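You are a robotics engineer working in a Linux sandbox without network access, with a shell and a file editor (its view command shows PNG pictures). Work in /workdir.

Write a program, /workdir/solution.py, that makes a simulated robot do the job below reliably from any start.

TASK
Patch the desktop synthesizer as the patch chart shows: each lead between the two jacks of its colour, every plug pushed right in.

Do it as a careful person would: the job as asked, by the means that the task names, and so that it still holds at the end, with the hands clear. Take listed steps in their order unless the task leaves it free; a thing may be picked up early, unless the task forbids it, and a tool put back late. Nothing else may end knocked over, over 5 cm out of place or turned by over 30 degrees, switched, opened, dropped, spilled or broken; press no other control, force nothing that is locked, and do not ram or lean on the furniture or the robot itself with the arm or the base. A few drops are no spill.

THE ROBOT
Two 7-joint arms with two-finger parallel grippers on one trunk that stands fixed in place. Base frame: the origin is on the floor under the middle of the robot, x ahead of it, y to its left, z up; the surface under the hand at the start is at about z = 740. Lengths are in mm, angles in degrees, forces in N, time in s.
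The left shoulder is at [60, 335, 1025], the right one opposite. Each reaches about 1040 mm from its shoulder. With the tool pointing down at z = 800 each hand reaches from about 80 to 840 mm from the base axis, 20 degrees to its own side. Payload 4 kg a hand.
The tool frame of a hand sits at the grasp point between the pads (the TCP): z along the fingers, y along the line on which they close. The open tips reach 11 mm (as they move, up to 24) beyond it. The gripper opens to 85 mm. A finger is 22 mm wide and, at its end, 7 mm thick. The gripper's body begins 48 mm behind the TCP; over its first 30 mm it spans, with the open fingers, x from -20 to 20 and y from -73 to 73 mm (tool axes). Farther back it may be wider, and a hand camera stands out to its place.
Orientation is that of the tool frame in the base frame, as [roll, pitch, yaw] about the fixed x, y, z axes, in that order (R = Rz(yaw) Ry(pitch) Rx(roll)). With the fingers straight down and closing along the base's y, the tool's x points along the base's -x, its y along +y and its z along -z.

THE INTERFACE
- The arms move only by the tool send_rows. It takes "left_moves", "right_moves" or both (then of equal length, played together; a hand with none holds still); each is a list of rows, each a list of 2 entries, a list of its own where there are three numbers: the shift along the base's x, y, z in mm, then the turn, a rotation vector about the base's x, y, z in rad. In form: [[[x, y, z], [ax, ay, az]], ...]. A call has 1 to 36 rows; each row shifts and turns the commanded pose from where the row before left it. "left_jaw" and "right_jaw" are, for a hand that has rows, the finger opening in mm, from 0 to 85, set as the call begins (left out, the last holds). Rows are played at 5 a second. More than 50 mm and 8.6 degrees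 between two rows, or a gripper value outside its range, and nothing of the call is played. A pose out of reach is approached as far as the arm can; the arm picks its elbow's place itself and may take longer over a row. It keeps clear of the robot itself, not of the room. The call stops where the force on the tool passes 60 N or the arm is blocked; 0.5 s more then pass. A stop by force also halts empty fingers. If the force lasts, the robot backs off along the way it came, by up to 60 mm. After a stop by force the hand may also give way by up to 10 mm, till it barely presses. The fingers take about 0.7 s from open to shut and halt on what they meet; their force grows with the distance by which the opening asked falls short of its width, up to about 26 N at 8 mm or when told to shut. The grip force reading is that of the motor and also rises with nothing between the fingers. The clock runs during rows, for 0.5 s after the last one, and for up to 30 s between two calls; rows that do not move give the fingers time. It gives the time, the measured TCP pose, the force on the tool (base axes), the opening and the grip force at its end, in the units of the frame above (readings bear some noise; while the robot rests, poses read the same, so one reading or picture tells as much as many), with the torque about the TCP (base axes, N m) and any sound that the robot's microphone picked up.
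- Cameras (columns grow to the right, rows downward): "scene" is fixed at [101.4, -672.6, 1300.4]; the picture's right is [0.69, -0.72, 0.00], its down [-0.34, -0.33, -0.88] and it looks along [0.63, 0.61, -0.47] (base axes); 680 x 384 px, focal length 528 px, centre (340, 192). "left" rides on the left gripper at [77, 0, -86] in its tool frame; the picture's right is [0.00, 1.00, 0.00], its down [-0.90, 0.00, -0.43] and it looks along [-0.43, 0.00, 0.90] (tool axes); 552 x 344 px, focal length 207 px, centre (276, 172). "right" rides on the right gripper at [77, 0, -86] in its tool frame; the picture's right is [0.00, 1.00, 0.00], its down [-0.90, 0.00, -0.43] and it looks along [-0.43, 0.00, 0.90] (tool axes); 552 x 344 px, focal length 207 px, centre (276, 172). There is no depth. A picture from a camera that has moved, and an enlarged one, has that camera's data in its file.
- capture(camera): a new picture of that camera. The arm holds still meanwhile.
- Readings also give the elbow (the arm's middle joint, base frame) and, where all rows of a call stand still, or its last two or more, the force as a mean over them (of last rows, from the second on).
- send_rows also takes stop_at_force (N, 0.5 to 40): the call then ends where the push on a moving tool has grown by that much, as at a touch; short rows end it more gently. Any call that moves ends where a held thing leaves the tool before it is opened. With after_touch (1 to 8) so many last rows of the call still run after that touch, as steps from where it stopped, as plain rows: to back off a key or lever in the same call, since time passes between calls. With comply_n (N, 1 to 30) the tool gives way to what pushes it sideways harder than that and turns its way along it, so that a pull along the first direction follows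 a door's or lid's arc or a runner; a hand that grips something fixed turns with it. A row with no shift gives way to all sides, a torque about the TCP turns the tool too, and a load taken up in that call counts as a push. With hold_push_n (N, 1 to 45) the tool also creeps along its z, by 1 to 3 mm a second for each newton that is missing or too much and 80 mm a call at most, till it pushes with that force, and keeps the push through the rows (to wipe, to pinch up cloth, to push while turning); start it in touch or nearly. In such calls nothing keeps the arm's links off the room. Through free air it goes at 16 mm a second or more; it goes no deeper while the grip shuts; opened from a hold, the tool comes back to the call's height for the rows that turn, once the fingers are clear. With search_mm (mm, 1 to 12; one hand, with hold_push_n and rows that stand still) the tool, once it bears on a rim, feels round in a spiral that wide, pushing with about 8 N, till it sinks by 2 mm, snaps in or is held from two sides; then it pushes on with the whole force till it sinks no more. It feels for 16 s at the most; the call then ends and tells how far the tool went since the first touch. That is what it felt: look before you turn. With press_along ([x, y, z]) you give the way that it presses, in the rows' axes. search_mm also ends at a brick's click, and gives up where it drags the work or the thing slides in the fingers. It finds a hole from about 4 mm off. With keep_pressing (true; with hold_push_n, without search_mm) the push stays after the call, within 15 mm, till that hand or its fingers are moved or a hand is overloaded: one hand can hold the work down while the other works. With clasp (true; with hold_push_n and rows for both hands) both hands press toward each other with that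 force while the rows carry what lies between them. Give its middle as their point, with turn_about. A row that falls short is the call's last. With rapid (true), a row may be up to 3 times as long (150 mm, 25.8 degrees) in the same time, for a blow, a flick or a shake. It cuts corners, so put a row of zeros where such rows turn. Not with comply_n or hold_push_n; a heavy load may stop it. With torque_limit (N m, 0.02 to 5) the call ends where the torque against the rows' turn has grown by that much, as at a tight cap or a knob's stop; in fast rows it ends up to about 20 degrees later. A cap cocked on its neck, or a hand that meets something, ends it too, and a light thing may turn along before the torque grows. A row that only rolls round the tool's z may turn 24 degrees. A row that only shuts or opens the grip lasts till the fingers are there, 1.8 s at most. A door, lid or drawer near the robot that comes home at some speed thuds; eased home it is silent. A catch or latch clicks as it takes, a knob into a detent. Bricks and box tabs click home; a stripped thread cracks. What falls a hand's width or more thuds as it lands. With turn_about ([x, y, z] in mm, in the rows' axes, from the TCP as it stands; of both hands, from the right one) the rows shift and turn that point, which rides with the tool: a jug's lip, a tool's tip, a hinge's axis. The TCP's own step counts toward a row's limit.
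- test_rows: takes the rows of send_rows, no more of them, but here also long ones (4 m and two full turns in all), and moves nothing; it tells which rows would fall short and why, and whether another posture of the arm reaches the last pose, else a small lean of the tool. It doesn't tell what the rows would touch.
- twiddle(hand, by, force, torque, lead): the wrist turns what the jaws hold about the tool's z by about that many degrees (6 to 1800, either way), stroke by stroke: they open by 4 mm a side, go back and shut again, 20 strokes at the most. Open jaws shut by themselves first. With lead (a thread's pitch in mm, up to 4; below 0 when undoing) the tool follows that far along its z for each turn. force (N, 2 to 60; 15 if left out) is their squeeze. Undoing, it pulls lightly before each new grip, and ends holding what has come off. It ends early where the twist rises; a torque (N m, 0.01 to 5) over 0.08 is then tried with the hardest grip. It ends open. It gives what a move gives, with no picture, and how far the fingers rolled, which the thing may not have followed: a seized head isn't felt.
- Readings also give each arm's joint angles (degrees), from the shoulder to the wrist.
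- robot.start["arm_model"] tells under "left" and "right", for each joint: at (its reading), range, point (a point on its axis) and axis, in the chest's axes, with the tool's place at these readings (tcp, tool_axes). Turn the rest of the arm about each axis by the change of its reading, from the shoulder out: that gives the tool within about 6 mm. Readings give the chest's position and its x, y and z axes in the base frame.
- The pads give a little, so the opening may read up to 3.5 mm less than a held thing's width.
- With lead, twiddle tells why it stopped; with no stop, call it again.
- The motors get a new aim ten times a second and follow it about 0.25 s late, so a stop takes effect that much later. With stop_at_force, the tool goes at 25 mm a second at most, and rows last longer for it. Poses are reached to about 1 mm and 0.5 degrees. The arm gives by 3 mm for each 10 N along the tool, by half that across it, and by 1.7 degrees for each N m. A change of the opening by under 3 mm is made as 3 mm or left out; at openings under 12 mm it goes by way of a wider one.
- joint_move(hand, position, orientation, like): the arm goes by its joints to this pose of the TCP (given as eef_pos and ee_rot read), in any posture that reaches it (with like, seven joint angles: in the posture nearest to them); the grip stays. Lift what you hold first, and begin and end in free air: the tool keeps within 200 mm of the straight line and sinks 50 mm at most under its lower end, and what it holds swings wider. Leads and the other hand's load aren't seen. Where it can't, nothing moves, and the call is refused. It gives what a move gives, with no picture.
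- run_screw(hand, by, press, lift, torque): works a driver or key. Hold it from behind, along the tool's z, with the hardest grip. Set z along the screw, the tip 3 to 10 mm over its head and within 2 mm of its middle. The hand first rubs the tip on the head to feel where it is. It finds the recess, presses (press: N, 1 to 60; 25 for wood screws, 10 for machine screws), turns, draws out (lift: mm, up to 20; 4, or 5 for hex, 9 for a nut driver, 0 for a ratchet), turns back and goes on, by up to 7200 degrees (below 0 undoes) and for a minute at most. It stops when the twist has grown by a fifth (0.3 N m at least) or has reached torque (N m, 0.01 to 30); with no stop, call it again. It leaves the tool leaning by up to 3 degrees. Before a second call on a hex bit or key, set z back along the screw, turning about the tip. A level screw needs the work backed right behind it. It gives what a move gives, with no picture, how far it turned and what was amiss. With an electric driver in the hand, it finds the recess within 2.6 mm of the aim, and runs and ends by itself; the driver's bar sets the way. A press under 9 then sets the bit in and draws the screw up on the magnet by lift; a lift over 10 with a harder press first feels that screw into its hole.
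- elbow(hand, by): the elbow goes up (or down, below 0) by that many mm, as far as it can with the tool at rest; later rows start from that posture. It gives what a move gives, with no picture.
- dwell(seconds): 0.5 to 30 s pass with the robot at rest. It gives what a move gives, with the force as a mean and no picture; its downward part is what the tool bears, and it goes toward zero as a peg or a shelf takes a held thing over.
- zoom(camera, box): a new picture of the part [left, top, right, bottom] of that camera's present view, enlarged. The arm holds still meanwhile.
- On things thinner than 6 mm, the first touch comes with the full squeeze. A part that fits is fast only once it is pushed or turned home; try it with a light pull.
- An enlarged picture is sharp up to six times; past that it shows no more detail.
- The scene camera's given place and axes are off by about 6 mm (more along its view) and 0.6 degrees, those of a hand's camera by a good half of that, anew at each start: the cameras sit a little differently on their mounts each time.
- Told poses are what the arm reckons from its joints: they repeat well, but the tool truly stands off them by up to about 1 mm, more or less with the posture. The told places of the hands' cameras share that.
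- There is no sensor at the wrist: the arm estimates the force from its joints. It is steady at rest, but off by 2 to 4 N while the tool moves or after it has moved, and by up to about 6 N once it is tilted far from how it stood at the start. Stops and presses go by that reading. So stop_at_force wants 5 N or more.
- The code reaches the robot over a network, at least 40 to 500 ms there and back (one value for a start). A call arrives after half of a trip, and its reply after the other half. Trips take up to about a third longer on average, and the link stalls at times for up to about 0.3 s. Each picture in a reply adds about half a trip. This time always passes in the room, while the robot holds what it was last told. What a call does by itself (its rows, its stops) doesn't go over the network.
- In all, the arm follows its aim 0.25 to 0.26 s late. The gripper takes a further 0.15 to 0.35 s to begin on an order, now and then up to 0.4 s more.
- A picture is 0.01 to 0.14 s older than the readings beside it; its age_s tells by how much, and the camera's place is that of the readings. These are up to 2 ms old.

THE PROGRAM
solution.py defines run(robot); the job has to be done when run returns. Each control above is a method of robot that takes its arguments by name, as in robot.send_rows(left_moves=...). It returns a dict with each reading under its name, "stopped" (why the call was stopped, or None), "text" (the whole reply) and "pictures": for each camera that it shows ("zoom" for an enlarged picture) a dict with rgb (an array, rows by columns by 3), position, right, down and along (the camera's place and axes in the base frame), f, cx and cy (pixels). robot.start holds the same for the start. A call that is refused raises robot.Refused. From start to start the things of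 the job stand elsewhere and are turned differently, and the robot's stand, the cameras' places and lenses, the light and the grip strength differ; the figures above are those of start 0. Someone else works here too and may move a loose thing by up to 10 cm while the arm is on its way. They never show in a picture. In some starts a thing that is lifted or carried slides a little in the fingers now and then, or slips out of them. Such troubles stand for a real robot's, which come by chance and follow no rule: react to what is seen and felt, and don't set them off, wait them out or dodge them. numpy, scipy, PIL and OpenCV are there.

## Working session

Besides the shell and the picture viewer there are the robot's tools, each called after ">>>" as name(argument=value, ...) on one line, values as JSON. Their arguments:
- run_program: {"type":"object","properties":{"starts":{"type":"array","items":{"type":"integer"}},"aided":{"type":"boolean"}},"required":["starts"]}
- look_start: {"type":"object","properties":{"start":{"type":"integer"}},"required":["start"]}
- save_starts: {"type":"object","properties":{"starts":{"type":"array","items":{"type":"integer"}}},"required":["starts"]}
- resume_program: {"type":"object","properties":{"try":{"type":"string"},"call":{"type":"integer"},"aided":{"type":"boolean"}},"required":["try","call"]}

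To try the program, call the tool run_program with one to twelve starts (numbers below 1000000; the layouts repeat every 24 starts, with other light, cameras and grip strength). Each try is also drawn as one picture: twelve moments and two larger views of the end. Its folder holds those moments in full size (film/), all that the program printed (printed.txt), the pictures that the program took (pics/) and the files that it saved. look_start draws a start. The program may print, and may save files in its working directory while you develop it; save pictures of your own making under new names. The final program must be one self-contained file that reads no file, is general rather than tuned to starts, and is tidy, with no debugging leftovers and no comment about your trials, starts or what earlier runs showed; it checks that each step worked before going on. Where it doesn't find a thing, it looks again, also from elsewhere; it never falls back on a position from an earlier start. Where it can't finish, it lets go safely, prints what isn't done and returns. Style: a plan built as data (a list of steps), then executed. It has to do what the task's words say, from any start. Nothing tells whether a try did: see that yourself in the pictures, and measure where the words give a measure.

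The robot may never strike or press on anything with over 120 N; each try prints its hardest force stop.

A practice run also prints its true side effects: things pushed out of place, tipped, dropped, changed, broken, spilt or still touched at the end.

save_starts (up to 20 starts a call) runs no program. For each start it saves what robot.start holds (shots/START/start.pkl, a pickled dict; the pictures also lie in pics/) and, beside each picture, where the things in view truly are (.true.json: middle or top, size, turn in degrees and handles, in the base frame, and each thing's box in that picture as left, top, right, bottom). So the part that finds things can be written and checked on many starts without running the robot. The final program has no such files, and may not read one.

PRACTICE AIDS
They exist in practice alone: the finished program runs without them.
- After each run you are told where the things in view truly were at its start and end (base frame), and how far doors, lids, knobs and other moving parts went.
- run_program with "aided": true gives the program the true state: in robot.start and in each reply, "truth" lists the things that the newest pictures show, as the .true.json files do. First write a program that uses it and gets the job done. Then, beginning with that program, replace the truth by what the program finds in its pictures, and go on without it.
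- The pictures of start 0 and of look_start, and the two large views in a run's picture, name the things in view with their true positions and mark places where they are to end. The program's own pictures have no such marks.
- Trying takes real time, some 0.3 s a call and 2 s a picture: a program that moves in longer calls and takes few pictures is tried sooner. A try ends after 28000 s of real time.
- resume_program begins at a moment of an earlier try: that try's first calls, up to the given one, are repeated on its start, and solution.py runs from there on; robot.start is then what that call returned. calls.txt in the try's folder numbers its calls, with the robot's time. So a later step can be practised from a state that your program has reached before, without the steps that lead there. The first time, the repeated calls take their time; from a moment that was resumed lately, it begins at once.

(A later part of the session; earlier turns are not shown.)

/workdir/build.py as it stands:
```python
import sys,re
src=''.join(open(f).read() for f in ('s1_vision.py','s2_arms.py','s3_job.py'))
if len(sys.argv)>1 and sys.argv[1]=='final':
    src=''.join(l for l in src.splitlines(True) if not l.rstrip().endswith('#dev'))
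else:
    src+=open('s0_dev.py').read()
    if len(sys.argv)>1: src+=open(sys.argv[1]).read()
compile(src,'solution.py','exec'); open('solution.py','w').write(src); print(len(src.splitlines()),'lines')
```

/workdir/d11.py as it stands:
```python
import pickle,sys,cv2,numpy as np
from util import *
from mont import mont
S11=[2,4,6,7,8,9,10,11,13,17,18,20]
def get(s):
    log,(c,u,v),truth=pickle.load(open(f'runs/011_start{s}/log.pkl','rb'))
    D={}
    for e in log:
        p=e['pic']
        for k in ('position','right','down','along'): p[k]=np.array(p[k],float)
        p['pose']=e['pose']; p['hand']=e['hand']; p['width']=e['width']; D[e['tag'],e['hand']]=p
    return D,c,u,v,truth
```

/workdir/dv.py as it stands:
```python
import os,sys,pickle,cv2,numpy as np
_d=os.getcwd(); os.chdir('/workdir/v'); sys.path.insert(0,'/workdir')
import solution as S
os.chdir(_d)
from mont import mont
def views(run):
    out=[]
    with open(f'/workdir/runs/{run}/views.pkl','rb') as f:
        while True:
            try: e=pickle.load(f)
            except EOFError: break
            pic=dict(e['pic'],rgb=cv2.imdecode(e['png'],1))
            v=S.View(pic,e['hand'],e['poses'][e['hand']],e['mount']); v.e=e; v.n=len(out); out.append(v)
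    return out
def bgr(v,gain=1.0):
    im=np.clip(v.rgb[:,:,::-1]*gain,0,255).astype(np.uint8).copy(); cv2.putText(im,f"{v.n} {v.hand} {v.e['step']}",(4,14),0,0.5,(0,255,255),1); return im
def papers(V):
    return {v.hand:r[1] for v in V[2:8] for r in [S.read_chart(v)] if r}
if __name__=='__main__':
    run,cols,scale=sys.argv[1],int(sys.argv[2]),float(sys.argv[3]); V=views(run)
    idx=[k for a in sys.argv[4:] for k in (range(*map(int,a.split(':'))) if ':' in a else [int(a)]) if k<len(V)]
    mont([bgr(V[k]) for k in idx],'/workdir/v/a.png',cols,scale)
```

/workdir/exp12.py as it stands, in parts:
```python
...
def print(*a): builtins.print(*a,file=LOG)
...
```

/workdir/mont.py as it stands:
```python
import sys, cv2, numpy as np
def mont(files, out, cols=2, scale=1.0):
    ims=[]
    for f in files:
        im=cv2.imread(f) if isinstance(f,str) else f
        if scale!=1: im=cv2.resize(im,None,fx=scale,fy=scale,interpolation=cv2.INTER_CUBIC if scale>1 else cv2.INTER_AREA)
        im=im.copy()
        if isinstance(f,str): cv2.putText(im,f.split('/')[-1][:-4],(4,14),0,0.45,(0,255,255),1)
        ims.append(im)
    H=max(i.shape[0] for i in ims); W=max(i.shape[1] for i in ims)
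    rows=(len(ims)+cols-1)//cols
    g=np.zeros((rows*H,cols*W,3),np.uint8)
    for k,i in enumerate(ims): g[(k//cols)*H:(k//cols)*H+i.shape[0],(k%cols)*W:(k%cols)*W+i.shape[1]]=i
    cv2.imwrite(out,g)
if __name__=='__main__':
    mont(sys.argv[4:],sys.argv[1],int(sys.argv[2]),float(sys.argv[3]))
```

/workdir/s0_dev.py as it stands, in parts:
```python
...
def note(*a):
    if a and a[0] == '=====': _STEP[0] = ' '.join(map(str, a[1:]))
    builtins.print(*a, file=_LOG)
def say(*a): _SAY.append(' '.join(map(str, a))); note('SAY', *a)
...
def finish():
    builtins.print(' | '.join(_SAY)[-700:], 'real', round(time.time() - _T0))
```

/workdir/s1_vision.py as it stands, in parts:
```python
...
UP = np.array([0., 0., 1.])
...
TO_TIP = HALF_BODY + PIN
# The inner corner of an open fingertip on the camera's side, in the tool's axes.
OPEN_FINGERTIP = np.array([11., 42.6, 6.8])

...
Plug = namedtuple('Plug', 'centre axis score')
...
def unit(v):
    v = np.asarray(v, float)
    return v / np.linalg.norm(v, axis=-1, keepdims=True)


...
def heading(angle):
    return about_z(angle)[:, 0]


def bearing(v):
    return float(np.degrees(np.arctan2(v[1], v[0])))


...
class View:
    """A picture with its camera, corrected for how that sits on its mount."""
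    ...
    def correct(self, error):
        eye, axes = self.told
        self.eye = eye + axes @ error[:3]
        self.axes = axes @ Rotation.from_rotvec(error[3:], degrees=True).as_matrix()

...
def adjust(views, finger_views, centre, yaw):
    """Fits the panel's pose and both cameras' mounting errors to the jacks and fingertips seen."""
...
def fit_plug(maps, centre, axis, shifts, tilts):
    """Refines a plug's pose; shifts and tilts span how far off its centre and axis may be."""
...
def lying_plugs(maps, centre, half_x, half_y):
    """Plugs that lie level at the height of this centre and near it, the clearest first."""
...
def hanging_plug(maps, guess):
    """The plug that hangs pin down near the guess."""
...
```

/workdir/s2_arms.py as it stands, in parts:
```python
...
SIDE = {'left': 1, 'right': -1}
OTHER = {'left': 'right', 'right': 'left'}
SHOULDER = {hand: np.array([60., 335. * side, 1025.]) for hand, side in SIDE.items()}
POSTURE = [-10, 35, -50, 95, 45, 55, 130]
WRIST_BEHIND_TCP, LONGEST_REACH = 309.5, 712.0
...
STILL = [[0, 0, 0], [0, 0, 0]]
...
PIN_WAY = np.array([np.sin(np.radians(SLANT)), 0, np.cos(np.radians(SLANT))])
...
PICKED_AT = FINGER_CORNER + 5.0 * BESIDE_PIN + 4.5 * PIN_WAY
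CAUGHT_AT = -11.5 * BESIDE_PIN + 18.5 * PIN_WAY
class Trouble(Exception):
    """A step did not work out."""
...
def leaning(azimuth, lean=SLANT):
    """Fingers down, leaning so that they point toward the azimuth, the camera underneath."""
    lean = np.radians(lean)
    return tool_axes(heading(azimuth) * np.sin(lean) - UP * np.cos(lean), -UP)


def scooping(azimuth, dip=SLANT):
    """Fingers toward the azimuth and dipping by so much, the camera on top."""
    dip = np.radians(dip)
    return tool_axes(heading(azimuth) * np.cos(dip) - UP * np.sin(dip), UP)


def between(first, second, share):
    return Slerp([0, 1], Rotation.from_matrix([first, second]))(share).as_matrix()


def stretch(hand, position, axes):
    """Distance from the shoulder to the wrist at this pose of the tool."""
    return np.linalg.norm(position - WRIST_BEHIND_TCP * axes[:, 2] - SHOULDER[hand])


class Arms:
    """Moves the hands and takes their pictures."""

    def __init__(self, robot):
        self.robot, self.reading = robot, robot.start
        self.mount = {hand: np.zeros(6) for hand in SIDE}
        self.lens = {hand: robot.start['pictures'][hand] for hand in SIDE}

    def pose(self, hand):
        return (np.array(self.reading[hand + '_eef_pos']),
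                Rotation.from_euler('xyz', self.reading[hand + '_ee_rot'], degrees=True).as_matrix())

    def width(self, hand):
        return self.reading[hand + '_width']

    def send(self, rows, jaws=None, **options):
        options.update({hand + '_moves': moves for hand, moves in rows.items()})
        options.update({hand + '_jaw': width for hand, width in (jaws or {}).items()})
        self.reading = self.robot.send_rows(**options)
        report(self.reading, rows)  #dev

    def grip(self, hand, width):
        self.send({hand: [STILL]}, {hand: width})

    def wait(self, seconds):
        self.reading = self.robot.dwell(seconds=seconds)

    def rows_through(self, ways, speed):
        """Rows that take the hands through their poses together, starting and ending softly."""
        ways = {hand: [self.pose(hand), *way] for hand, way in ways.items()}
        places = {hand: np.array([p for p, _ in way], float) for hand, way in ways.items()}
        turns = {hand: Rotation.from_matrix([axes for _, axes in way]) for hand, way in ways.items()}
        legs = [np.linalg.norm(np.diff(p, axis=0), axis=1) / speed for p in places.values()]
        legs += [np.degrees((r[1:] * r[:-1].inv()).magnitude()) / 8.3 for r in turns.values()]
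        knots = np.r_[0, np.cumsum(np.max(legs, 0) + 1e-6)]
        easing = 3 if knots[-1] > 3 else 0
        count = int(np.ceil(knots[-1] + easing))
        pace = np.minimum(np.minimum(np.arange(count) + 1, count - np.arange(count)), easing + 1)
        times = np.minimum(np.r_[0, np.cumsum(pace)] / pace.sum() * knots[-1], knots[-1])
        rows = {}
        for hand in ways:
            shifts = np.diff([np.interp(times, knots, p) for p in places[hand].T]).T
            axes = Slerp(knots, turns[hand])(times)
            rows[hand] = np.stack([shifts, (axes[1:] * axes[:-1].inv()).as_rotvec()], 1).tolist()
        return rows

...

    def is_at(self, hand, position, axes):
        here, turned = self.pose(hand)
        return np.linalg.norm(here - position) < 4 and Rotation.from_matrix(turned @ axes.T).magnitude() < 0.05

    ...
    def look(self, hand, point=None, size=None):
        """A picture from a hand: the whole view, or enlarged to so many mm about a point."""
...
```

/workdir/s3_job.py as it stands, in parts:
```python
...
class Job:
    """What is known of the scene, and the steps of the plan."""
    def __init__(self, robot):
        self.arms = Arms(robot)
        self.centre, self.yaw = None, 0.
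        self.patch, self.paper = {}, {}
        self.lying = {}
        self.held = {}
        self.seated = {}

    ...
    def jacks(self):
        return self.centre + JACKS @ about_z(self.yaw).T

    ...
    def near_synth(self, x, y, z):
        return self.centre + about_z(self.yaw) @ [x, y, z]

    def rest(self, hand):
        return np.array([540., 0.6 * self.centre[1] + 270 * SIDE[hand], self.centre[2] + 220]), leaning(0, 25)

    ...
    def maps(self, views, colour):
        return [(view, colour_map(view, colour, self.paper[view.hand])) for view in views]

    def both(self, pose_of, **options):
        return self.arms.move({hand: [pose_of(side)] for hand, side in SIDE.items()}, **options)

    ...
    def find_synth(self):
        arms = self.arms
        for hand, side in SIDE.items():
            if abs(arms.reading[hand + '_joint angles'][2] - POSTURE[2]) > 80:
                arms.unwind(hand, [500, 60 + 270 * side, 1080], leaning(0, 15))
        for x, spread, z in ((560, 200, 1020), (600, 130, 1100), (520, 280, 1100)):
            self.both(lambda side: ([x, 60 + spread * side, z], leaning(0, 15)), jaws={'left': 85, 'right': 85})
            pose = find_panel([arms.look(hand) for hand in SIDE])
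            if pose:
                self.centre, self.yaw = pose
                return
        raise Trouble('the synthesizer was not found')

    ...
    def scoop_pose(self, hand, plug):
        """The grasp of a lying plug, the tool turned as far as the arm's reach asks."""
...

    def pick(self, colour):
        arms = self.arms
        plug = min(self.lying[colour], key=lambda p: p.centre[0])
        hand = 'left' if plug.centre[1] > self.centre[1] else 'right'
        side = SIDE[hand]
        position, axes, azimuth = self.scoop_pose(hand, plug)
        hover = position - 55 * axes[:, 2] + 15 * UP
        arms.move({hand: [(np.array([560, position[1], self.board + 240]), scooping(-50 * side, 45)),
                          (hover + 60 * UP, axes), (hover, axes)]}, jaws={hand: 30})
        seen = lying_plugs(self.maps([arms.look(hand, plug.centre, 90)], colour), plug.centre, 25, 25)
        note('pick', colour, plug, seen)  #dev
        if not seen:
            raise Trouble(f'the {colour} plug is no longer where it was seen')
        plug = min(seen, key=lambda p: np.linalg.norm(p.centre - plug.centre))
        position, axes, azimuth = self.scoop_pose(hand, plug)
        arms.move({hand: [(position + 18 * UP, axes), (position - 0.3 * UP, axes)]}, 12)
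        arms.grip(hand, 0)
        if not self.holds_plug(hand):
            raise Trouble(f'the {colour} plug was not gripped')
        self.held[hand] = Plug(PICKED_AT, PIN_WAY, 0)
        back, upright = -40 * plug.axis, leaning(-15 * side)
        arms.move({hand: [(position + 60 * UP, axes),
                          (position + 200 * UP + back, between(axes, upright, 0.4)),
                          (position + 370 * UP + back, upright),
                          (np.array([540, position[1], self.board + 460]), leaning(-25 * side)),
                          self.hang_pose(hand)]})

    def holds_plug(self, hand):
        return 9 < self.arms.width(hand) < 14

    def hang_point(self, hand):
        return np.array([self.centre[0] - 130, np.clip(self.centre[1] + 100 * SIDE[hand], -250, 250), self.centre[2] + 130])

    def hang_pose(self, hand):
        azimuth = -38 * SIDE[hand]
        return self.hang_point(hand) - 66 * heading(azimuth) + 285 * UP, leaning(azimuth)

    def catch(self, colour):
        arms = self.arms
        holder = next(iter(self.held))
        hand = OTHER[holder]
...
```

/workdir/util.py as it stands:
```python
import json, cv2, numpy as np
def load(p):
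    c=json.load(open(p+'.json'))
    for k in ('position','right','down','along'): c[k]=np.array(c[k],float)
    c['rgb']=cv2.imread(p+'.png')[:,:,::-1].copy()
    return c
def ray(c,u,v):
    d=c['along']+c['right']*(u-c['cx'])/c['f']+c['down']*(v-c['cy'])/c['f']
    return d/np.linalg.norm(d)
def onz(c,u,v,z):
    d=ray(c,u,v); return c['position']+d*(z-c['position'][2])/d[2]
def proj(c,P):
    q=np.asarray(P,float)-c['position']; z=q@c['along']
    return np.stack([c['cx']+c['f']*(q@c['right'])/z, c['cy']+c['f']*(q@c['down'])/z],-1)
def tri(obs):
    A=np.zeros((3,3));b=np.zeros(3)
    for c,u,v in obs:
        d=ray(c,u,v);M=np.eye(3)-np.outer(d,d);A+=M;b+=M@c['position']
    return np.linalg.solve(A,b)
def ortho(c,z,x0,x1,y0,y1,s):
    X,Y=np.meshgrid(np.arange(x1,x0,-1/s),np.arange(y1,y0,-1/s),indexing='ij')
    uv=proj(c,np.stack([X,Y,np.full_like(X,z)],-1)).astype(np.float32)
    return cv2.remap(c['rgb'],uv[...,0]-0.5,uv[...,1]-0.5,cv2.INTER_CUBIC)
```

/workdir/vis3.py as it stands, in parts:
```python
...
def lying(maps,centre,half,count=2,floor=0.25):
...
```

View /workdir/v/a.png

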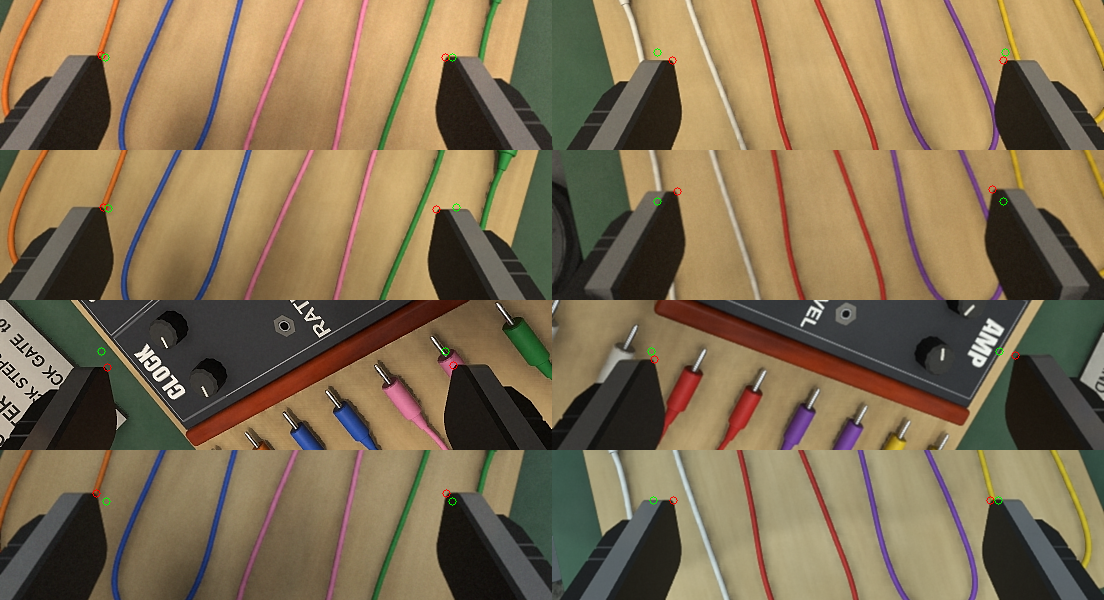

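```bash
cd /workdir && cat > t10.py <<'EOF'
import dv,cv2,numpy as np,sys,d11,pickle
from scipy.spatial.transform import Rotation
S=dv.S
np.set_printoptions(precision=2,suppress=True,linewidth=200)
sets=[]
for s in d11.S11:
    D,c,u,v,_=d11.get(s)
    def mk(p):
        po=p['pose']; ax=po[1] if np.shape(po[1])==(3,3) else Rotation.from_euler('xyz',po[1],degrees=True).as_matrix()
        return S.View(p,p['hand'],(np.array(po[0]),ax),np.zeros(6))
    H=('left','right')
    sets.append((s,[mk(D[t,h]) for t in('p1','p2','p3') for h in H],[mk(D['f85',h]) for h in H],np.array(c),S.bearing(u) if abs(S.bearing(u))<45 else S.bearing(v)))
import functools
sj=S.spot_jacks; cache={}
def sj2(view,j,w):
    if id(view) not in cache: cache[id(view)]=sj(view,j,w)
    return cache[id(view)]
S.spot_jacks=sj2
last=[]
S.note=lambda *a: last.append(a)
for tip in ([11,42.6,6.8],[11,41.6,6.8],[11,41.6,6.0],[11,41.6,7.6]):
    S.OPEN_FINGERTIP=np.array(tip,float); E=[];R=[];M=[]
    for s,V,F,c,yaw in sets:
        for v in V+F: v.correct(np.zeros(6))
        f=S.adjust(V,F,c,yaw); E.append(f[0]-c); M+= [f[2]['left'],f[2]['right']]
        if last[-1][2]==4: R.append(last[-1][3])
    print(tip,len(R),'err',np.mean(E,0),np.std(E,0),np.abs(E).max(0),'res',np.mean(R,0),np.std(R,0).mean(),'\n   mount',np.mean(M,0),np.std(M,0))
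EOF
python3 t10.py
```

```text
Traceback (most recent call last):
  File "/workdir/t10.py", line 25, in <module>
    f=S.adjust(V,F,c,yaw); E.append(f[0]-c); M+= [f[2]['left'],f[2]['right']]
                                    ~^^^
TypeError: 'NoneType' object is not subscriptable
```

```bash
cd /workdir && python3 -c "
import d11
D,c,u,v,t=d11.get(2); print(c,u,v,D['p1','left']['pose'])"; sed -i 's/S.bearing(u) if abs(S.bearing(u))<45 else S.bearing(v)/((S.bearing(u)+45)%90-45)/' t10.py; python3 t10.py
```

```text
[699.5 130.  754. ] [ 0.99958129 -0.02893525  0.        ] [ 0.02893525  0.99958129 -0.        ] (array([639.1, 240.1, 900.1]), array([[-0.97741441,  0.00211416,  0.21132111],
       [ 0.00170591,  0.99999631, -0.00211416],
       [-0.2113248 , -0.00170591, -0.97741441]]))Traceback (most recent call last):
  File "/workdir/t10.py", line 25, in <module>
    f=S.adjust(V,F,c,yaw); E.append(f[0]-c); M+= [f[2]['left'],f[2]['right']]
                                    ~^^^
TypeError: 'NoneType' object is not subscriptable
```

```bash
cd /workdir && sed -i 's/np.array(c),((S/np.array(c)+[0,0,46],((S/' t10.py; python3 t10.py
```

```text
[11, 42.6, 6.8] 12 err [-0.92 -0.01  1.29] [0.84 0.49 0.87] [2.22 1.14 2.39] res [ 2.14 -0.7  -2.18 -0.6   3.08 -0.27 -2.18 -0.46] 0.9908536117168925 
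   mount [ 0.39 -0.66 -0.41 -0.12  0.05  0.06] [2.23 2.11 2.82 0.17 0.19 0.3 ]
[11, 41.6, 6.8] 12 err [-0.34 -0.01  0.58] [0.65 0.41 0.65] [1.49 0.89 1.53] res [ 0.34 -0.39 -0.28 -0.35  1.12 -0.03 -0.5  -0.13] 0.8803964739911065 
   mount [ 0.45 -0.41  0.65 -0.06  0.04  0.06] [2.3  2.09 2.86 0.18 0.19 0.31]
[11, 41.6, 6.0] 12 err [-0.49 -0.01  1.16] [0.66 0.42 0.67] [1.64 0.92 2.13] res [ 0.58 -0.25 -0.53 -0.2   1.39  0.11 -0.72  0.01] 0.8907807728107394 
   mount [ 0.45 -0.03  0.1  -0.04  0.04  0.06] [2.29 2.09 2.85 0.18 0.19 0.31]
[11, 41.6, 7.6] 12 err [-0.18 -0.01 -0.01] [0.64 0.41 0.64] [1.35 0.87 0.98] res [ 0.09 -0.52 -0.02 -0.51  0.86 -0.17 -0.28 -0.26] 0.876751594890242 
   mount [ 0.46 -0.79  1.2  -0.08  0.04  0.06] [2.31 2.09 2.87 0.18 0.19 0.31]
```

```bash
cd /workdir && sed -i 's/OPEN_FINGERTIP = np.array(\[11., 42.6, 6.8\])/OPEN_FINGERTIP = np.array([11., 41.4, 7.4])/' s1_vision.py && python3 - <<'EOF'
s=open('s2_arms.py').read()
a=s.index('def between('); b=s.index('def stretch(')
s=s[:a]+'''def between(first, second, share):
    """Axes part of the way from one to the other: the fingers swing straight while the tool rolls about them."""
    swing = Rotation.align_vectors([second[:, 2]], [first[:, 2]])[0]
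    roll = Rotation.from_matrix(first.T @ swing.as_matrix().T @ second)
    swing, roll = (Rotation.from_rotvec(share * turn.as_rotvec()).as_matrix() for turn in (swing, roll))
    return swing @ first @ roll


'''+s[b:]
s=s.replace('''class Arms:''','''def within_reach(hand, position, axes):
    """The pose, drawn level toward the shoulder as far as the arm's reach asks."""
    arm = position - WRIST_BEHIND_TCP * axes[:, 2] - SHOULDER[hand]
    level, room = arm * [1, 1, 0], np.sqrt(max(LONGEST_REACH ** 2 - arm[2] ** 2, 0))
    return position - max(0, np.linalg.norm(level) - room) * unit(level), axes


class Arms:''')
a=s.index('    def rows_through('); b=s.index('    def is_at(')
s=s[:a]+'''    def rows_through(self, ways, speed, easing):
        """Rows that take the hands through their poses together, averaged over so many rows."""
        ways = {hand: [self.pose(hand), *way] for hand, way in ways.items()}
        places = {hand: np.array([p for p, _ in way], float) for hand, way in ways.items()}
        turns = {hand: Rotation.from_matrix([axes for _, axes in way]) for hand, way in ways.items()}
        legs = [np.linalg.norm(np.diff(p, axis=0), axis=1) / speed for p in places.values()]
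        legs += [np.degrees((r[1:] * r[:-1].inv()).magnitude()) / 8.3 for r in turns.values()]
        knots = np.r_[0, np.cumsum(np.max(legs, 0) + 1e-6)]
        times = np.pad(np.linspace(0, knots[-1], int(np.ceil(knots[-1])) + 1), easing - 1, 'edge')
        windows = np.lib.stride_tricks.sliding_window_view(times, easing)
        rows = {}
        for hand in ways:
            shifts = np.diff([np.interp(windows, knots, p).mean(1) for p in places[hand].T]).T
            axes = Rotation.concatenate([Slerp(knots, turns[hand])(window).mean() for window in windows])
            rows[hand] = np.stack([shifts, (axes[1:] * axes[:-1].inv()).as_rotvec()], 1).tolist()
        return rows

    def move(self, ways, speed=48., easing=3, jaws=None, **options):
        """Takes each hand through its list of (position, axes); tells whether all arrived."""
        rows = self.rows_through(ways, speed, easing)
        for first in range(0, len(next(iter(rows.values()))), 36):
            self.send({hand: moves[first:first + 36] for hand, moves in rows.items()}, jaws, **options)
            if self.reading['stopped']:
                return False
        return all(self.is_at(hand, *way[-1]) for hand, way in ways.items())

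    def heard(self, sound):
        return any(line.startswith('heard') and sound in line for line in self.reading['text'].splitlines())

    def is_wound_up(self, hand):
        return np.abs(np.subtract(self.reading[hand + '_joint angles'], POSTURE)).max() > 100

'''+s[b:]
s=s.replace("self.lens = {hand: robot.start['pictures'][hand] for hand in SIDE}","self.lens = {hand: robot.start['pictures'].get(hand) for hand in SIDE}")
open('s2_arms.py','w').write(s)

s=open('s3_job.py').read()
s=s.replace("if abs(arms.reading[hand + '_joint angles'][2] - POSTURE[2]) > 80:","if arms.is_wound_up(hand):")
s=s.replace("self.seated = {}","self.seated = set()")
a=s.index('    def pick(self, colour):')
s=s[:a]+'''    def pick(self, colour):
        arms = self.arms
        plug = min(self.lying.pop(colour), key=lambda p: p.centre[0])
        hand = 'left' if plug.centre[1] > self.centre[1] else 'right'
        side = SIDE[hand]
        position, axes, azimuth = self.scoop_pose(hand, plug)
        hover = position - 55 * axes[:, 2] + 15 * UP
        arms.move({hand: [(np.array([560, position[1], self.board + 240]), scooping(-50 * side, 45)),
                          within_reach(hand, hover + 60 * UP, axes), (hover, axes)]}, jaws={hand: 30})
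        seen = lying_plugs(self.maps([arms.look(hand, plug.centre, 90)], colour), plug.centre, 25, 25)
        note('pick', colour, plug, seen)  #dev
        if not seen:
            raise Trouble(f'the {colour} plug is no longer where it was seen')
        plug = min(seen, key=lambda p: np.linalg.norm(p.centre - plug.centre))
        position, axes, azimuth = self.scoop_pose(hand, plug)
        arms.move({hand: [(position + 18 * UP, axes), (position - 0.3 * UP, axes)]}, 12, 2)
        arms.grip(hand, 0)
        if not self.holds_plug(hand):
            raise Trouble(f'the {colour} plug was not gripped')
        self.held[hand] = Plug(PICKED_AT, PIN_WAY, 0)
        back, upright = -40 * plug.axis, leaning(-15 * side)
        lift = [(position + 70 * UP, axes),
                (position + 140 * UP + back / 2, between(axes, upright, 0.2)),
                (position + 220 * UP + back, between(axes, upright, 0.45)),
                (position + 300 * UP + back, between(axes, upright, 0.7)),
                (position + 390 * UP + back, upright),
                (np.array([560, position[1], self.board + 460]), leaning(-25 * side))]
        arms.move({hand: [within_reach(hand, *pose) for pose in lift] + [self.hang_pose(hand)]}, easing=5)

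    def holds_plug(self, hand):
        return 9 < self.arms.width(hand) < 14

    def check_grips(self, colour):
        if not all(map(self.holds_plug, self.held)):
            raise Trouble(f'a {colour} plug slipped from the fingers')

    def hang_point(self, hand):
        return np.array([self.centre[0] - 130, np.clip(self.centre[1] + 100 * SIDE[hand], -250, 250), self.centre[2] + 130])

    def hang_pose(self, hand):
        azimuth = -38 * SIDE[hand]
        return self.hang_point(hand) - 66 * heading(azimuth) + 285 * UP, leaning(azimuth)

    def watch_hanging(self, colour, guess):
        """The plug that dangles near the guess, once it has stopped swinging."""
        last = None
        for _ in range(10):
            self.arms.wait(0.5 if last else 2.5)
            self.check_grips(colour)
            plug = hanging_plug(self.maps([self.arms.look(hand, guess, 150) for hand in SIDE], colour), guess)
            note('hanging', colour, plug, 'off', plug.centre - guess)  #dev
            if plug.score > 0.35 and last and np.linalg.norm(plug.centre - last.centre) < 2:
                return plug
            last = plug if plug.score > 0.35 else None
        raise Trouble(f'the hanging {colour} plug was not seen at rest')

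    def catch(self, colour):
        arms = self.arms
        holder, = self.held
        hand = OTHER[holder]
        guess = self.hang_point(holder)
        azimuth = -62 * SIDE[hand]
        axes = leaning(azimuth)
        arms.move({hand: [(guess - axes @ CAUGHT_AT - 95 * heading(azimuth) + 100 * UP, axes)]}, jaws={hand: 46})
        plug = self.watch_hanging(colour, guess)
        position = plug.centre - axes @ CAUGHT_AT
        arms.move({hand: [(position - 45 * heading(azimuth) + 10 * UP, axes), (position, axes)]}, 25)
        arms.grip(hand, 0)
        if not self.holds_plug(hand):
            raise Trouble(f'the hanging {colour} plug was not caught')
        position, axes = arms.pose(hand)
        self.held[hand] = Plug((plug.centre - position) @ axes * [1, 0, 1], unit(plug.axis @ axes * [1, 0, 1]), 0)

    def examine(self, colour):
        arms = self.arms
        y = np.mean([arms.pose(hand)[0][1] for hand in SIDE])
        self.both(lambda side: (np.array([self.centre[0] - 100, y + 60 * side, self.centre[2] + 240]), leaning(-45 * side)), easing=5)
        self.check_grips(colour)
        for hand in SIDE:  #dev
            for camera in (hand, OTHER[hand]):  #dev
                arms.look(camera, arms.pose(hand)[0] + arms.pose(hand)[1] @ self.held[hand].centre, 70)  #dev
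            note('held', hand, self.held[hand])  #dev

    # ---- plugging in

    def over(self, hand, jack, offset):
        """Pose that holds the plug upright with its tip at an offset from a jack."""
        held = self.held[hand]
        tip = held.centre + TO_TIP * held.axis
        for turn in range(20, 51, 5):
            axes = leaning(-turn * SIDE[hand], np.degrees(np.arctan2(held.axis[0], held.axis[2])))
            if stretch(hand, self.jacks[jack] - axes @ tip, axes) < 690:
                break
        return self.jacks[jack] + offset - axes @ tip, axes

    def depth(self, hand, jack):
        position, axes = self.arms.pose(hand)
        held = self.held[hand]
        return (self.jacks[jack] - position - axes @ (held.centre + TO_TIP * held.axis))[2]

    def plug_in(self, colour):
        arms = self.arms
        jack = dict(zip(SIDE, sorted(self.patch[colour], key=lambda n: n % 10)))
        first, second = sorted(SIDE, key=jack.get)
        apart = self.jacks[jack[second]] - self.jacks[jack[first]]
        aside = np.array([0, SIDE[second] * max(0, 170 - abs(apart[1])), 0])
        waiting = aside + UP * np.sqrt(max(215 ** 2 - np.sum((apart + aside) ** 2), 60 ** 2))
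        arms.move({first: [self.over(first, jack[first], offset) for offset in ([-20, 0, 210], 130 * UP, 8 * UP)],
                   second: [self.over(second, jack[second], offset) for offset in
                            (aside + [-30, 0, 210], aside + 180 * UP, waiting)]}, 36)
        self.insert(first, jack[first], colour)
        behind = next((b for b in (60, 45, 30, 15) if stretch(second, *self.over(second, jack[second], [b, 0, 70])) < LONGEST_REACH), 0)
        arms.move({second: [self.over(second, jack[second], offset) for offset in
                            (aside / 2 + [behind, 0, 130], [behind, 0, 70], [0, 0, 50], [0, 0, 8])]}, 28, 2)
        self.insert(second, jack[second], colour)

    def insert(self, hand, jack, colour):
        arms = self.arms
        self.check_grips(colour)
        arms.look(hand, self.jacks[jack] + 15 * UP, 90)  #dev
        arms.move({hand: [self.over(hand, jack, -22 * UP)]}, 3, 1, stop_at_force=8)
        depth = self.depth(hand, jack)
        note('touched', colour, hand, jack, depth)  #dev
        if depth < 5:
            arms.send({hand: [STILL] * 6}, hold_push_n=9, search_mm=6, press_along=[0, 0, -1])
            note('searched', colour, hand, jack, self.depth(hand, jack))  #dev
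        snapped = arms.heard('snap')
        for force in (22, 32):
            if not snapped and self.depth(hand, jack) > 3:
                arms.send({hand: [STILL] * 10}, hold_push_n=force, press_along=[0, 0, -1])
                snapped = arms.heard('snap')
                note('pushed', colour, hand, jack, force, self.depth(hand, jack), snapped)  #dev
        end = self.depth(hand, jack)  #dev
        arms.grip(hand, 24)
        del self.held[hand]
        position, axes = arms.pose(hand)
        back = position - 45 * axes[:, 2]
        arms.move({hand: [(back, axes)]}, 25, 2)
        view = arms.look(hand, self.jacks[jack] + 15 * UP, 90)
        plug = fit_plug(self.maps([view], colour), self.jacks[jack] + 14 * UP, -UP, [3 * UP, axes[:, 1]], [])
        note('standing', plug.centre - self.jacks[jack], plug.score)  #dev
        say(colour[:2] + hand[0], round(depth), round(end), force * snapped, round(plug.centre[2] - self.centre[2]))  #dev
        self.seated.add(jack)
        arms.move({hand: [(back + 150 * UP, axes), self.rest(hand)]}, 42)

    def plan(self):
        """The steps that remain, as (action, arguments); leads are taken from the back to the front."""
        steps = []
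        depth_of = {colour: min(p.centre[0] for p in plugs) for colour, plugs in self.lying.items() if plugs}
        for colour in sorted(depth_of, key=lambda c: -depth_of[c]):
            steps += [(action, colour) for action in ('pick', 'catch', 'examine', 'plug_in')]
        return steps


SURVEY = [('find_synth',), ('read_the_chart',), ('measure_jacks',), ('find_leads',)]


def execute(job, plan):
    for k, (action, *arguments) in enumerate(plan):
        checkpoint(job, plan[k:])  #dev
        getattr(job, action)(*arguments)


def run(robot):
    robot = Counted(robot)  #dev
    job = Job(robot)
    try:
        execute(job, resumed(job) or SURVEY)
        execute(job, job.plan())
    except Trouble as trouble:
        print('Not done:', trouble)
    if not job.held:  #dev
        job.both(lambda side: (job.near_synth(-90, 120 * side, 200), leaning(0, 15)))  #dev
    for hand in SIDE:  #dev
        job.arms.look(hand, job.centre, 300)  #dev
    finish()  #dev
'''
open('s3_job.py','w').write(s)
s=open('s0_dev.py').read()
s+='''
RESUME = None
class Counted:
    def __init__(self, robot): self._r = robot; self.n = 0; self.start = robot.start; self.Refused = robot.Refused
    def __getattr__(self, name):
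        f = getattr(self._r, name)
        def call(**k):
            self.n += 1
            return f(**k)
        return call
def checkpoint(job, plan):
    note('=====', *plan[0]); note('call', job.arms.robot.n)
    state = {k: v for k, v in job.__dict__.items() if k != 'arms'}
    def plain(x):
        if isinstance(x, Plug): return ('Plug', *x)
        if isinstance(x, dict): return {k: plain(v) for k, v in x.items()}
        if isinstance(x, list): return [plain(v) for v in x]
        return x
    lens = {h: {k: l[k] for k in ('f', 'cx', 'cy')} for h, l in job.arms.lens.items()}
    with open('states.pkl', 'ab') as f: pickle.dump((job.arms.robot.n, plain(state), job.arms.mount, lens, plan), f)
def resumed(job):
    if not RESUME: return None
    def back(x):
        if isinstance(x, tuple) and x and isinstance(x[0], str) and x[0] == 'Plug': return Plug(*x[1:])
        if isinstance(x, dict): return {k: back(v) for k, v in x.items()}
        if isinstance(x, list): return [back(v) for v in x]
        return x
    with open(f'/workdir/runs/{RESUME[0]}/states.pkl', 'rb') as f:
        while True:
            n, state, mount, lens, plan = pickle.load(f)
            if n == RESUME[1]: break
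    job.__dict__.update(back(state)); job.arms.mount = mount; job.arms.lens = lens; job.arms.robot.n = n
    job.arms.wait(0.5)
    return plan
'''
open('s0_dev.py','w').write(s)
EOF
python3 build.py && cat > t11.py <<'EOF'
import dv,numpy as np,pickle
S=dv.S
st=pickle.load(open('shots/0/start.pkl','rb'))
class R: start=st
a=S.Arms(R)
A=S.scooping(-60);B=S.leaning(-15)
for sh in (0,.5,1): print(S.between(A,B,sh).round(2))
print(B.round(2))
r=a.rows_through({'left':[([500,100,1000],S.leaning(-20)),([600,100,900],A)]},48,5)['left']
r=np.array(r); print(len(r),r[:,0].sum(0)+a.pose('left')[0],np.linalg.norm(r[:,0],axis=1).max(),np.degrees(np.linalg.norm(r[:,1],axis=1)).max())
r=a.rows_through({'left':[(a.pose('left')[0]+[0,0,-30],a.pose('left')[1])]},3,1)['left'];print(len(r),r[0])
EOF
python3 t11.py
```

```text
881 lines
[[ 0.29 -0.87  0.41]
 [-0.5  -0.5  -0.71]
 [ 0.82 -0.   -0.57]]
[[-0.62 -0.6   0.51]
 [-0.78  0.43 -0.45]
 [ 0.05 -0.68 -0.73]]
[[-0.79  0.26  0.55]
 [ 0.21  0.97 -0.15]
 [-0.57  0.   -0.82]]
[[-0.79  0.26  0.55]
 [ 0.21  0.97 -0.15]
 [-0.57  0.   -0.82]]
28 [600. 100. 900.] 28.99206462515715 8.011832548041772
11 [[0.0, 0.0, -2.727272727272748], [0.0, 0.0, 0.0]]
```

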